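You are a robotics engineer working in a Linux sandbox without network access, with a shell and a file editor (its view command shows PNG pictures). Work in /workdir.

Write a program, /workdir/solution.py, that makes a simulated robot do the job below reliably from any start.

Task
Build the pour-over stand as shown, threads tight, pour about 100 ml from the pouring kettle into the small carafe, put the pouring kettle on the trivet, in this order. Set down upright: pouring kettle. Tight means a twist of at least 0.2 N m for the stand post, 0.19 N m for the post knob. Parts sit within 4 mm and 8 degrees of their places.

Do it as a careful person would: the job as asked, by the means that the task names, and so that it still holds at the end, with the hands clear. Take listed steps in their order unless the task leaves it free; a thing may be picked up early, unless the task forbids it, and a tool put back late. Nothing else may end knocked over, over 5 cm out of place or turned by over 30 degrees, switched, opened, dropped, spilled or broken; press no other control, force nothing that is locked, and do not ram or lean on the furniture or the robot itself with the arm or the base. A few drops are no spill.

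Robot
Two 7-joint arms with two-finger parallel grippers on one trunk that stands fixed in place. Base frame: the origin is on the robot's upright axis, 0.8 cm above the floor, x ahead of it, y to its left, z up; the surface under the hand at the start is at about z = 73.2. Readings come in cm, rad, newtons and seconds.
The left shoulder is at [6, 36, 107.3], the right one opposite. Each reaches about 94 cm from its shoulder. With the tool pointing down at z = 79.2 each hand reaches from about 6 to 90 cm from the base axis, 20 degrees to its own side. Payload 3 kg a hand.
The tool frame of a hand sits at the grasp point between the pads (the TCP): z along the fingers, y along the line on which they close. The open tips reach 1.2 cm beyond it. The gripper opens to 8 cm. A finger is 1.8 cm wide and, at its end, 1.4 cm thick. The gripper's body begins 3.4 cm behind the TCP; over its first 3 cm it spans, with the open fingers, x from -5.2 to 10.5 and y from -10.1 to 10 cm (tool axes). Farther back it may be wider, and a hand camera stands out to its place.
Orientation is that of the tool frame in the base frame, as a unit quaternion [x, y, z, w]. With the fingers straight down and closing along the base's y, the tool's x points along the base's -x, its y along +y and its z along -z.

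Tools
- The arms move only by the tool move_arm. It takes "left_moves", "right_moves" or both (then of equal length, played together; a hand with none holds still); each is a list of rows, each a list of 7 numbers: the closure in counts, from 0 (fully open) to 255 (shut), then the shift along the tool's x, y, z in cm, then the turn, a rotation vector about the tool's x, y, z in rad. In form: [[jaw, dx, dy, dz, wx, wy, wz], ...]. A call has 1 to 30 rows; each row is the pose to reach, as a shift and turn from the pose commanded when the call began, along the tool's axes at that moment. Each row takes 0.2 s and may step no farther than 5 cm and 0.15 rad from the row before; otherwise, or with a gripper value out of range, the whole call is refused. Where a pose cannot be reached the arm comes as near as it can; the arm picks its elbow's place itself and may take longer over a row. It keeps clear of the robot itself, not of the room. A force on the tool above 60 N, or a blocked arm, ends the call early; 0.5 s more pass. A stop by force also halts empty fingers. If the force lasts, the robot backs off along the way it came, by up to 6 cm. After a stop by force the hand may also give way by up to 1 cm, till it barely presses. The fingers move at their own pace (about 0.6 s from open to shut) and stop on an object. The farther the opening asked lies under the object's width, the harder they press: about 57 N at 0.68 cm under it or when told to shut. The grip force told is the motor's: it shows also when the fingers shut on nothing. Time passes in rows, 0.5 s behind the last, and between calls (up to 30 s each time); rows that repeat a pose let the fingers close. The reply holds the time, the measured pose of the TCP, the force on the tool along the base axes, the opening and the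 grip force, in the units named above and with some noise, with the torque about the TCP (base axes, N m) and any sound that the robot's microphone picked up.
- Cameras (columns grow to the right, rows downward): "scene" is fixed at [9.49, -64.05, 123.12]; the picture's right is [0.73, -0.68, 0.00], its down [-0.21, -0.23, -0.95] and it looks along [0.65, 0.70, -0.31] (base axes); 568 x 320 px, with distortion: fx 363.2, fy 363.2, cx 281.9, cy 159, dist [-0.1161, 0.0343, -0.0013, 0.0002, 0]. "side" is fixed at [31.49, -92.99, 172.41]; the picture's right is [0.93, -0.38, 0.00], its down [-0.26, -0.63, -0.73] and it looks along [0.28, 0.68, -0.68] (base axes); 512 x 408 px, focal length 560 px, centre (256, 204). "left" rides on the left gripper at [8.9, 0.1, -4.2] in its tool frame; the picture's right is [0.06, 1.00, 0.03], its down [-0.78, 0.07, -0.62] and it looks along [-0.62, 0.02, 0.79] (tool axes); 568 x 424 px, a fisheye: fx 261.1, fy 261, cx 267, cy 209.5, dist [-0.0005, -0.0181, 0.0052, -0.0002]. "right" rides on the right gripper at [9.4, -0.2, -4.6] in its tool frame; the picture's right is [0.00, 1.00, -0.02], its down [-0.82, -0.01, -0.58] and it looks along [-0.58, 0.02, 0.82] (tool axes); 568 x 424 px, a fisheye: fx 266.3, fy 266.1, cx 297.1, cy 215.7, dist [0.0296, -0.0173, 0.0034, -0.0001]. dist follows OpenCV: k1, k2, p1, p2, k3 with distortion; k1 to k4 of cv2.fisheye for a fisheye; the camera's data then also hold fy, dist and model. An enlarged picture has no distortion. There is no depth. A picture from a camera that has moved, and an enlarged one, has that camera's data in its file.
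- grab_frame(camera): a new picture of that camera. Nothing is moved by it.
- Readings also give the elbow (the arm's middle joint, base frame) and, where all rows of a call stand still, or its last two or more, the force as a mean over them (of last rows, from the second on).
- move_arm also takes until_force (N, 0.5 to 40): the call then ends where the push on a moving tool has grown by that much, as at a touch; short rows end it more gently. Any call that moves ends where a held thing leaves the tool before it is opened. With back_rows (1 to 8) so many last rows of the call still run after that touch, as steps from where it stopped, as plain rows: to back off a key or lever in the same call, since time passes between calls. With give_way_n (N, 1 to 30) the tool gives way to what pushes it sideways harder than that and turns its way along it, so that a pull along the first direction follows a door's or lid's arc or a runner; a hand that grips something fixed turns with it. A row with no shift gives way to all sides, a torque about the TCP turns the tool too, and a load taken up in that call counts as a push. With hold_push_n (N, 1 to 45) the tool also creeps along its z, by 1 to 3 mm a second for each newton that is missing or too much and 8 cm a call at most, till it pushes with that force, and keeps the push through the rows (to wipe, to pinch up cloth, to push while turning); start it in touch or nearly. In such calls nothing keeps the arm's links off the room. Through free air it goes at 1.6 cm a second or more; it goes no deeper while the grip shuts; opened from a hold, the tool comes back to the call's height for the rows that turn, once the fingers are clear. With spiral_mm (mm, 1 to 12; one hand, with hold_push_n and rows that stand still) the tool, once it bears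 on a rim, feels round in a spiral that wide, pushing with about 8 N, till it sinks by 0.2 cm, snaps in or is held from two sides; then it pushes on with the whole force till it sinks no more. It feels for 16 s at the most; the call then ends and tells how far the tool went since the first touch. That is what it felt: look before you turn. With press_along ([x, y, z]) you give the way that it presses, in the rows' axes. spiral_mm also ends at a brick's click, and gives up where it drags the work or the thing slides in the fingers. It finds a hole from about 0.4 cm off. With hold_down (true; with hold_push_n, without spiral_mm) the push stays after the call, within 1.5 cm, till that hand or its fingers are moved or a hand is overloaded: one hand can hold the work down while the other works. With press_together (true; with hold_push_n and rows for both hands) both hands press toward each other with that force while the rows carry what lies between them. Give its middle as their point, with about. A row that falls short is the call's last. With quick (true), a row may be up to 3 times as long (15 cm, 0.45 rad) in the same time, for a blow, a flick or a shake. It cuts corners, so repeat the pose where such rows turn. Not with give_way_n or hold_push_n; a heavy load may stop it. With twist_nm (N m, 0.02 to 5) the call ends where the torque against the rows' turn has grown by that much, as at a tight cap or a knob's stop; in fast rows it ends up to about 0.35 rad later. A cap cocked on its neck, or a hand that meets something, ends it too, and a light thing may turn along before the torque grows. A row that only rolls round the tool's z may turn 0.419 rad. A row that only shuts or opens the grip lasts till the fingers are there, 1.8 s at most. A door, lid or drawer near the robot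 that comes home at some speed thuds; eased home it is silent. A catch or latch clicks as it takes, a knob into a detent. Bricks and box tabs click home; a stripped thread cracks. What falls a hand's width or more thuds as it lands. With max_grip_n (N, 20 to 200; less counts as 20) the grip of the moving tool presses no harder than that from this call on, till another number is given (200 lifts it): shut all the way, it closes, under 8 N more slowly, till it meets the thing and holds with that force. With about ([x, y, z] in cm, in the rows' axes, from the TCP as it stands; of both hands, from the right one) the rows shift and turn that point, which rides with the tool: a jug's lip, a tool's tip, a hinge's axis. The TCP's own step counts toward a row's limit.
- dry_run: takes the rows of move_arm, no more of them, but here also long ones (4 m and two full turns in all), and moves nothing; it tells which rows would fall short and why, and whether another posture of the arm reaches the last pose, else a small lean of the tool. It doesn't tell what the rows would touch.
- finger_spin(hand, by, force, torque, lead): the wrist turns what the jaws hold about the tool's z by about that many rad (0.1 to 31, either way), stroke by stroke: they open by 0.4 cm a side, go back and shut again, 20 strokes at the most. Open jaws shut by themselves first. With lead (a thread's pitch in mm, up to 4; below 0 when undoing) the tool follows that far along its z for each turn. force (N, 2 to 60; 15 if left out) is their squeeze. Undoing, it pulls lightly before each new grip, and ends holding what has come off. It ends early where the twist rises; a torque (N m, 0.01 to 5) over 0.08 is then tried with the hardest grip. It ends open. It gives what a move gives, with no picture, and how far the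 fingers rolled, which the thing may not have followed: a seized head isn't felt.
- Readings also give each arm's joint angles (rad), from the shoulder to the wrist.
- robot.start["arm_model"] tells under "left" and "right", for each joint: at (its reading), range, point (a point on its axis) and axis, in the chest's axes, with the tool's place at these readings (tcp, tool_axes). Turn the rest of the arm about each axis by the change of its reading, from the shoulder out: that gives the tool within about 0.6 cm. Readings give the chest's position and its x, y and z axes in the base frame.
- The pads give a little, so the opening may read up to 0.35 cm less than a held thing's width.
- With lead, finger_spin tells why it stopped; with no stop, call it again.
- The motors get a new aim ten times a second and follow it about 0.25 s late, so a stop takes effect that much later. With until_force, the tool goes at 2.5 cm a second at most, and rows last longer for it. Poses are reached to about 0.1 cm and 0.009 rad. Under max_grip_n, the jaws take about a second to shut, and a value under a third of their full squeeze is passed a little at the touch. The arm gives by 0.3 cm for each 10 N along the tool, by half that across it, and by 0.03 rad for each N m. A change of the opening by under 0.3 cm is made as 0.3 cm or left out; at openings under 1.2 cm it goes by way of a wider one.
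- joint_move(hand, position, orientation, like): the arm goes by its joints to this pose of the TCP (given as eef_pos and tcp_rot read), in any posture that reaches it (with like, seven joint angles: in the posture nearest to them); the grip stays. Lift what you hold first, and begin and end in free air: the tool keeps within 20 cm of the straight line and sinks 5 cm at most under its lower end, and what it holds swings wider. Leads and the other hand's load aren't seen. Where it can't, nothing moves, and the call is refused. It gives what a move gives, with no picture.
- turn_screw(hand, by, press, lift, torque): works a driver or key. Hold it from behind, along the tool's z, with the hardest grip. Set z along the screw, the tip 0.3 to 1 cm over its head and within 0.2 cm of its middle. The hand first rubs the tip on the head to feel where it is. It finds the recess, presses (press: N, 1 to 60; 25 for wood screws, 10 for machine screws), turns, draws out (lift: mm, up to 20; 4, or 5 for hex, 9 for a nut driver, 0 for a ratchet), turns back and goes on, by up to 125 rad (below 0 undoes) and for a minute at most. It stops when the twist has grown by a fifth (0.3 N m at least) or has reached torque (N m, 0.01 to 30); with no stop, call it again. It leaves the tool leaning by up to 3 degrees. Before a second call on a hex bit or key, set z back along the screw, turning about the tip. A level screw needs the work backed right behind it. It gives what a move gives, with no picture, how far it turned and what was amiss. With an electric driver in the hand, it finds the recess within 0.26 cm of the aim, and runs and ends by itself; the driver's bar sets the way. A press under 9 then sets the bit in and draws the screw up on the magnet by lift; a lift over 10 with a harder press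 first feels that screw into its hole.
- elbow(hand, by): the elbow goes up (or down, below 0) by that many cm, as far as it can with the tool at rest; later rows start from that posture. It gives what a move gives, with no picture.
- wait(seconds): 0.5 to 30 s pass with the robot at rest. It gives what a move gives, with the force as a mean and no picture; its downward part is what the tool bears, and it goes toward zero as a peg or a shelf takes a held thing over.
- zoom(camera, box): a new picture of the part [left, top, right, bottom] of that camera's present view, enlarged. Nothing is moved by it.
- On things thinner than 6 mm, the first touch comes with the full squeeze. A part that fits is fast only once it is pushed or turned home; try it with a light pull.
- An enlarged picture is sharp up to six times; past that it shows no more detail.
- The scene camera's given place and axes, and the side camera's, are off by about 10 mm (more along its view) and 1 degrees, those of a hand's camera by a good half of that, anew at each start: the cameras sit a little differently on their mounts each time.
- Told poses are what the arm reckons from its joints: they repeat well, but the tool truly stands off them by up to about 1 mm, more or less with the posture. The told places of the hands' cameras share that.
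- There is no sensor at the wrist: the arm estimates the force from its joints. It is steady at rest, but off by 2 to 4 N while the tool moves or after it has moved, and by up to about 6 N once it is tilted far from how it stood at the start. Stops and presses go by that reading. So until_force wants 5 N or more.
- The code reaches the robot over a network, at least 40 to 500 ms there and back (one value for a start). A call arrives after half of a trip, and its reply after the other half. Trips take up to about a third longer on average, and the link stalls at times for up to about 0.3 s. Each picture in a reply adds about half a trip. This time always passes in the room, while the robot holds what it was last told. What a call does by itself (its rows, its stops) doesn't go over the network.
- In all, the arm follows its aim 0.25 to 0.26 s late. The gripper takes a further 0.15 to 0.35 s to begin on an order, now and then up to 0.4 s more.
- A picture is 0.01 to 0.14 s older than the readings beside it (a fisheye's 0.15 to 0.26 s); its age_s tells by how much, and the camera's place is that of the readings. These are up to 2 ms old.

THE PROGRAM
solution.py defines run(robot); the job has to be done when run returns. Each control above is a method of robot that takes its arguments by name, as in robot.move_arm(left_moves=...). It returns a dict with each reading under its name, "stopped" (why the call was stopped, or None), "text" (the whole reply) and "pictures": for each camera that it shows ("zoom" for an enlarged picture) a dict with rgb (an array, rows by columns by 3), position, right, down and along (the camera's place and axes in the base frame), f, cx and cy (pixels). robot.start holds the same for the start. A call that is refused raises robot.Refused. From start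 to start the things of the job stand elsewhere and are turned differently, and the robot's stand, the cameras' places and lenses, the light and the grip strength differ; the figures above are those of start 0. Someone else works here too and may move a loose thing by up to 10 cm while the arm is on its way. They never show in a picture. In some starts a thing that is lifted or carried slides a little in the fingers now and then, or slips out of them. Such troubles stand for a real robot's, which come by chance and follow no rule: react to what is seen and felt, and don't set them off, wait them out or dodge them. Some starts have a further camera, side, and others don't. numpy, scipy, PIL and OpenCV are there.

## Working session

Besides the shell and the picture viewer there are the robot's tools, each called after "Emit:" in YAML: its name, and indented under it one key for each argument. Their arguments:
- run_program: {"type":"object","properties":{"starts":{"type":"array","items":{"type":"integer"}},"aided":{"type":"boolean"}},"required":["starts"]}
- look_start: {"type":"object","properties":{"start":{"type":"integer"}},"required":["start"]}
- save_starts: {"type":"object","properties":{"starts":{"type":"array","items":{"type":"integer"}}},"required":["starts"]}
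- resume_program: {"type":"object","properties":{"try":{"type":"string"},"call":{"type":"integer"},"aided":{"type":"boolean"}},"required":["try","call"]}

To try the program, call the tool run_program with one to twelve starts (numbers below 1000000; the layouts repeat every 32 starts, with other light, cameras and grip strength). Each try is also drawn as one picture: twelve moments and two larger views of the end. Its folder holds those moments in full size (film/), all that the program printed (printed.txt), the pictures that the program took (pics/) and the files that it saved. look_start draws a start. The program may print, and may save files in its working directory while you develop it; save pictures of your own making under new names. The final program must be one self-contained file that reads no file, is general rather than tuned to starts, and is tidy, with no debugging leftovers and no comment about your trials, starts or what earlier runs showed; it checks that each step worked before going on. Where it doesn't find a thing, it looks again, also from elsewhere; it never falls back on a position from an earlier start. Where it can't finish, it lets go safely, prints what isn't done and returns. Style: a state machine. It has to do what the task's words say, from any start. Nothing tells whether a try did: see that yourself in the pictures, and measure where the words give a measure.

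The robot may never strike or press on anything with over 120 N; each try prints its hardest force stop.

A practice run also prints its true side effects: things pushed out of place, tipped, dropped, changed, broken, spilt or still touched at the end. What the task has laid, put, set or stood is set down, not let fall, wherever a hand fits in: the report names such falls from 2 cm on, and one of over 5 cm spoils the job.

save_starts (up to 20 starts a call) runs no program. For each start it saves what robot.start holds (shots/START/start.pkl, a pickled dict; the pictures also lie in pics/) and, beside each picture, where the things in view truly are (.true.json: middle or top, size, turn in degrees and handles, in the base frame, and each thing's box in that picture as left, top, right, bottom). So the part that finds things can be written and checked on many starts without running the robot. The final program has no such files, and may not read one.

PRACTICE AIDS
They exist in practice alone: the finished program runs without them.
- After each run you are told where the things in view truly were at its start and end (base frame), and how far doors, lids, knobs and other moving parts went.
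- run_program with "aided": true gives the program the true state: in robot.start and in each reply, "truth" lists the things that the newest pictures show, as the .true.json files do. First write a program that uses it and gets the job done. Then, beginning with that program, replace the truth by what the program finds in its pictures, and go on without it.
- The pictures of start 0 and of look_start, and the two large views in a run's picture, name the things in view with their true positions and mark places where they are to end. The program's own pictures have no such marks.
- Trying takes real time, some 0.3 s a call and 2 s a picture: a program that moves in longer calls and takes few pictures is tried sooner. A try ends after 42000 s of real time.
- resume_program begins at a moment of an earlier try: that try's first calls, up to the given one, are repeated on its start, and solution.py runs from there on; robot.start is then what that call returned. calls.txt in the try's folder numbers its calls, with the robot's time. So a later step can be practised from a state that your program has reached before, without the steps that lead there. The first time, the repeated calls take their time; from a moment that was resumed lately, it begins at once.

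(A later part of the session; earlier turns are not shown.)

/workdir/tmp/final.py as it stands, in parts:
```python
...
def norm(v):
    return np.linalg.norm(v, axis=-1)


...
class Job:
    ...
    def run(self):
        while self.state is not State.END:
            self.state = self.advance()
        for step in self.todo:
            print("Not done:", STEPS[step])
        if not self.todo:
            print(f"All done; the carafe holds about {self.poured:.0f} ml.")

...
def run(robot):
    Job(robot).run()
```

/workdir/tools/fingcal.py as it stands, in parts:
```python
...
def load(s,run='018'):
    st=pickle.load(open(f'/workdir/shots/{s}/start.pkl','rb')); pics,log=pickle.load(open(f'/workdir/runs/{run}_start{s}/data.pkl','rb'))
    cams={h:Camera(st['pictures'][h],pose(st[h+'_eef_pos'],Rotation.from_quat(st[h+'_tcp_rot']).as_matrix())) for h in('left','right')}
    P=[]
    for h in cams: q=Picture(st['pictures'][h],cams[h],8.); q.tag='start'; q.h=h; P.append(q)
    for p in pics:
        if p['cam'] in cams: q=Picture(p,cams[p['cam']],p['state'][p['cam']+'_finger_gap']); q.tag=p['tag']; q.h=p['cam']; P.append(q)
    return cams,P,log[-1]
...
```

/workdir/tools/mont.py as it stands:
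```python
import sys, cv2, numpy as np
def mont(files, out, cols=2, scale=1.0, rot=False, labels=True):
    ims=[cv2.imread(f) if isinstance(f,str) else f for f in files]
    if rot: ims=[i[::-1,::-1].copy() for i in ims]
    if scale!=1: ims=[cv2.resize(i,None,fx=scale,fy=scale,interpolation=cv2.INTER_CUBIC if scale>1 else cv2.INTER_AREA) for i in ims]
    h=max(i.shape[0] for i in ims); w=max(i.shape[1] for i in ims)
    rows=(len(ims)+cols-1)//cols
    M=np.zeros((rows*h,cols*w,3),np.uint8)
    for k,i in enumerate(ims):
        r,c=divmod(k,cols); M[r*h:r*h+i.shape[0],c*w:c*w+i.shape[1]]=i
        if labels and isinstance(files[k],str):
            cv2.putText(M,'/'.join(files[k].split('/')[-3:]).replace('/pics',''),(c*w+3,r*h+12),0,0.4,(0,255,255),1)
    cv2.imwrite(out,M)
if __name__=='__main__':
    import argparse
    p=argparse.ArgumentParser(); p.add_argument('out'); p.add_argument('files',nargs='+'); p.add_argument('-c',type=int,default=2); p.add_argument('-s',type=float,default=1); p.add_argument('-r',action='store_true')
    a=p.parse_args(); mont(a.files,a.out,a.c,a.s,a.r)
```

View /workdir/runs/099_start422/film.png

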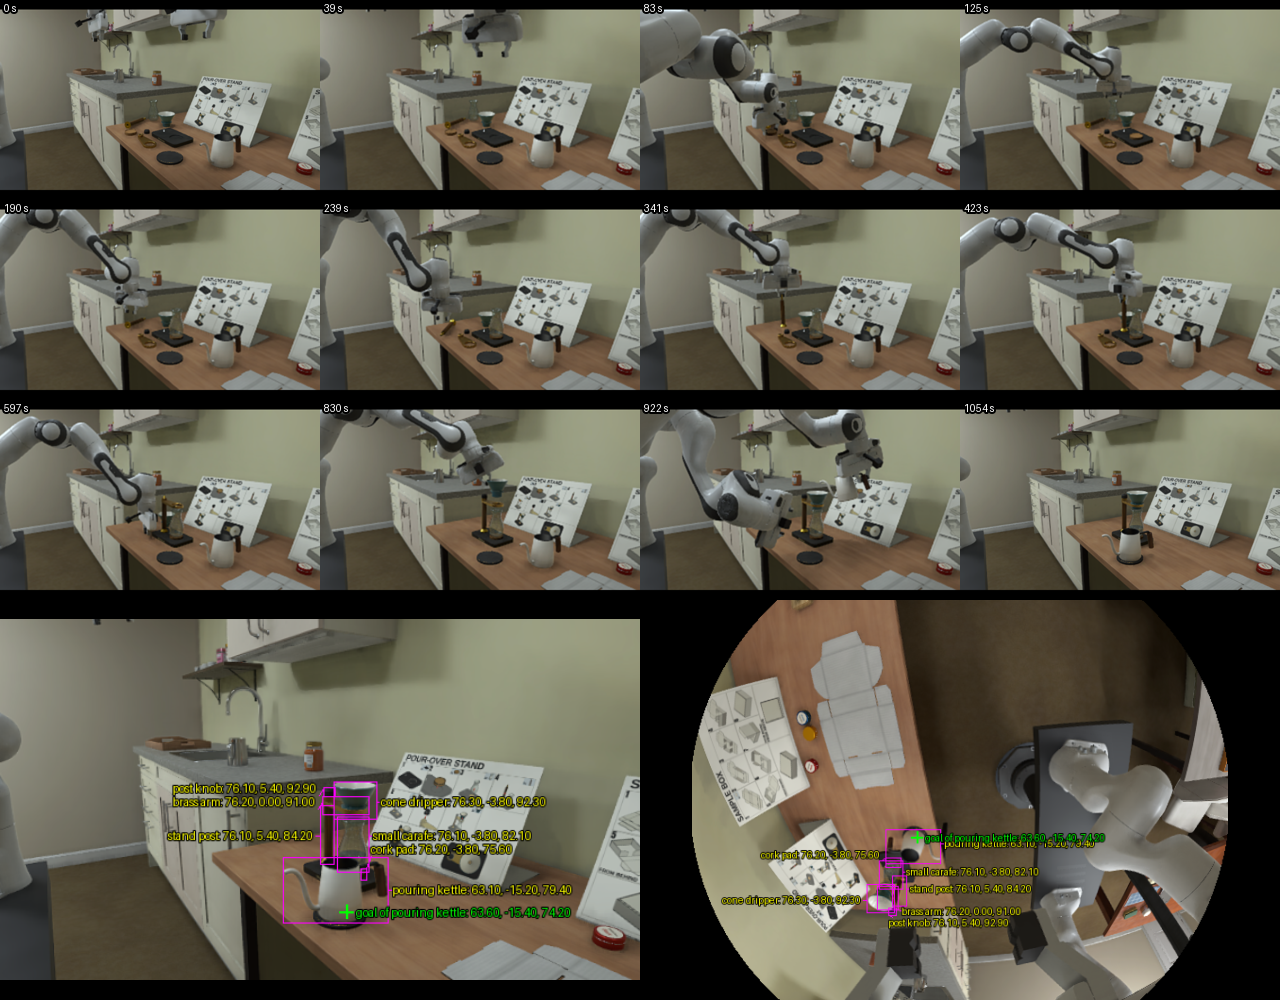

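```bash
cd /workdir; python - <<'E'
import glob,json,numpy as np,subprocess
F=[]
for d in sorted(glob.glob('runs/099_start*')):
    Z=sorted(glob.glob(d+'/pics/*_zoom.json'))
    J=[json.load(open(z)) for z in Z]
    pos=np.array([j.get('position') for j in J]); tail=np.arange(len(Z))[-60:]
    same=[(np.linalg.norm(pos[tail]-pos[i],axis=1)<.15).sum() for i in tail]
    i=[t for t,s in zip(tail,same) if s>=max(same)-1][-1]; F.append(Z[i][:-4]+'png')
print(F); subprocess.run(['python','tools/mont.py','tmp/lev099.png',*F,'-c','5','-s','0.55'])
E
```

```text
['runs/099_start420/pics/604_zoom.png', 'runs/099_start421/pics/691_zoom.png', 'runs/099_start422/pics/623_zoom.png', 'runs/099_start423/pics/641_zoom.png', 'runs/099_start424/pics/568_zoom.png', 'runs/099_start425/pics/560_zoom.png', 'runs/099_start426/pics/570_zoom.png', 'runs/099_start427/pics/688_zoom.png', 'runs/099_start428/pics/657_zoom.png', 'runs/099_start429/pics/673_zoom.png']
```

View /workdir/tmp/lev099.png

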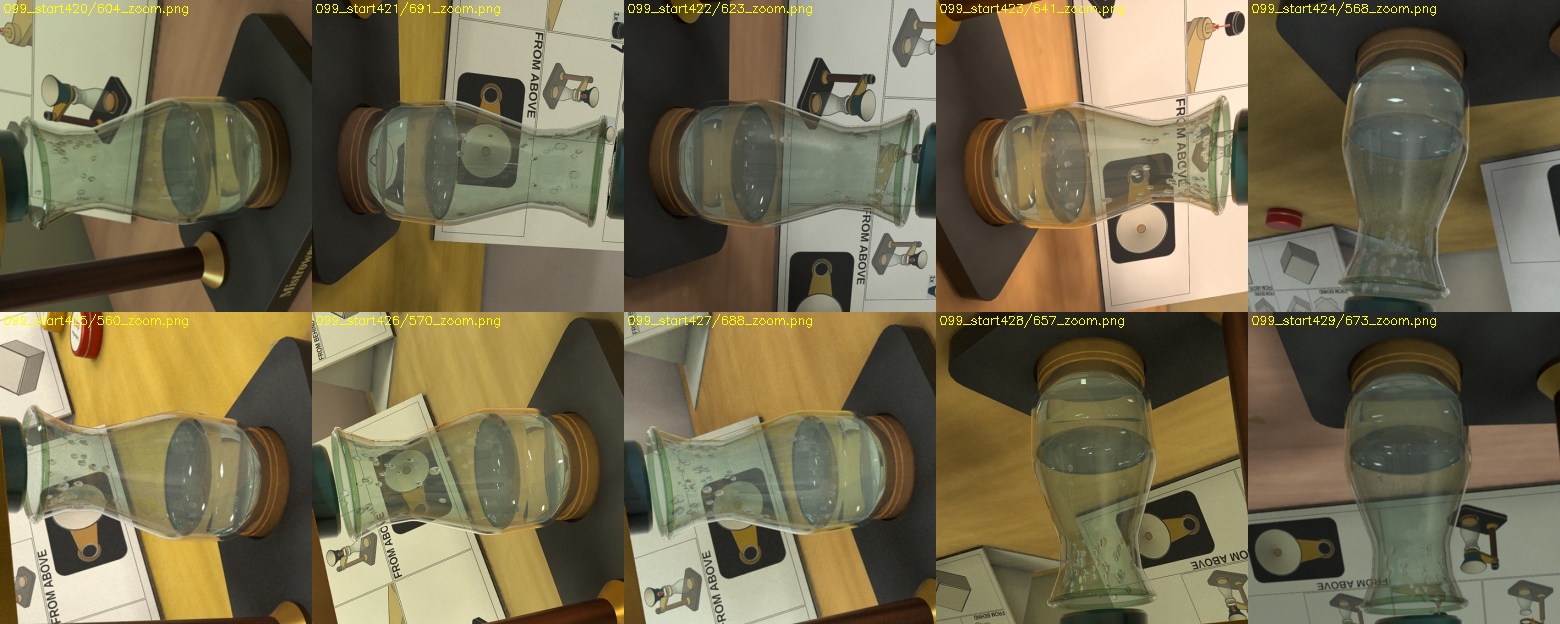

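```bash
cd /workdir; sed -n 1,30p solution.py; echo ...; grep -n "open(\|pickle\|truth\|import \|print(" solution.py; echo ...; grep -n "#" solution.py | grep -v "\-\-\-\-" | sed 's/^\([0-9]*\):.*#/\1 #/' | cut -c1-130
```

```text
from contextlib import suppress
from copy import copy
from dataclasses import dataclass
from enum import Enum
from itertools import combinations, product
from typing import NamedTuple

import cv2
import numpy as np
from scipy import ndimage
from scipy.sparse import csgraph
from scipy.spatial.transform import Rotation

UP = np.array([0.0, 0.0, 1.0])


# ---------------------------------------------------------------- geometry (cm, rad; poses are 4x4)

def unit(v):
    v = np.asarray(v, float)
    return v / np.maximum(np.linalg.norm(v, axis=-1, keepdims=True), 1e-12)


def norm(v):
    return np.linalg.norm(v, axis=-1)


def wrap(angle):
    return (angle + np.pi) % (2 * np.pi) - np.pi

...
1:from contextlib import suppress
2:from copy import copy
3:from dataclasses import dataclass
4:from enum import Enum
5:from itertools import combinations, product
6:from typing import NamedTuple
8:import cv2
9:import numpy as np
10:from scipy import ndimage
11:from scipy.sparse import csgraph
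12:from scipy.spatial.transform import Rotation
1674:            print("Not done:", STEPS[step])
1676:            print(f"All done; the carafe holds about {self.poured:.0f} ml.")
1682:            print(f"Trouble in {self.state.name}: {trouble}")
...
1077 # neither end can lie in the table
1094 # the pads don't square up a thing that they hold by its rim
1102 # seen from its end, glass doesn't show its distance
1325 # held by one end, a thing sags between pads that close across its length
1904 # the feeling has tilted or dragged the stand
1912 # frees a thread that may have caught
1946 # a tight post may take the base along
1959 # the push has left the arm's aim below the hand
1998 # so low a view tells the distance too poorly to aim the spout by
2012 # the water runs on for a while after each step
2026 # it has slid till the fingers caught another part of it
2074 # at the edge, the hand may hang lower than the footgrep: warning: stray \ before -
grep: warning: stray \ before -
grep: warning: stray \ before -
```

```bash
cd /workdir; python - <<'E'
import glob,subprocess,os
def sel(s,a,b): return [f for f in sorted(glob.glob(f'runs/099_start{s}/pics/*_zoom.png')) if a<=int(os.path.basename(f)[:3])<=b]
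A=sel(421,305,385); B=sel(422,115,185); print(len(A),len(B))
subprocess.run(['python','tools/mont.py','tmp/t099.png',*A[:24],*B[:16],'-c','8','-s','0.35'])
E
```

```text
16 13
```

View /workdir/tmp/t099.png

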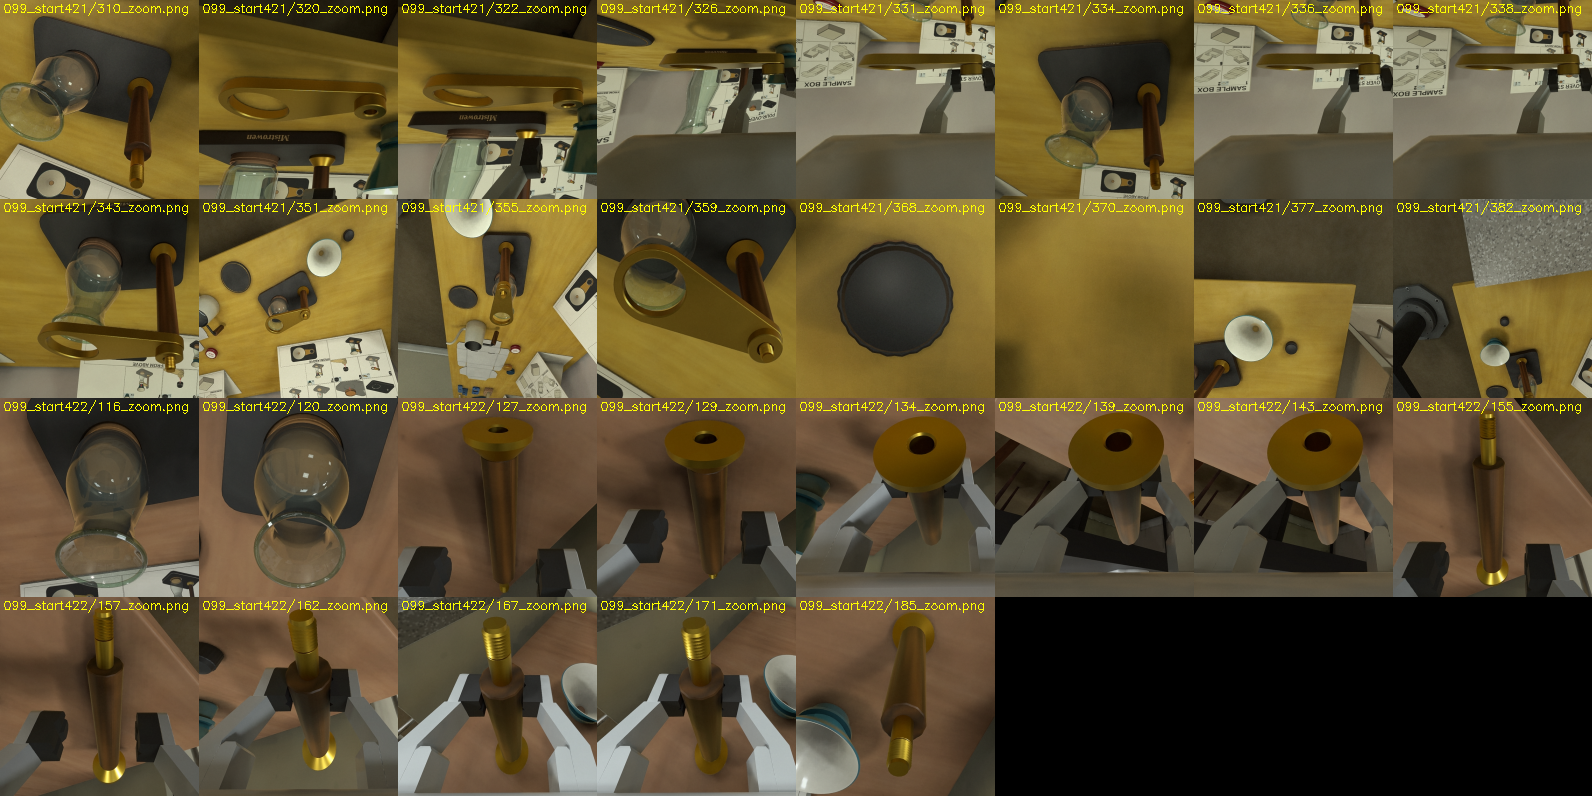

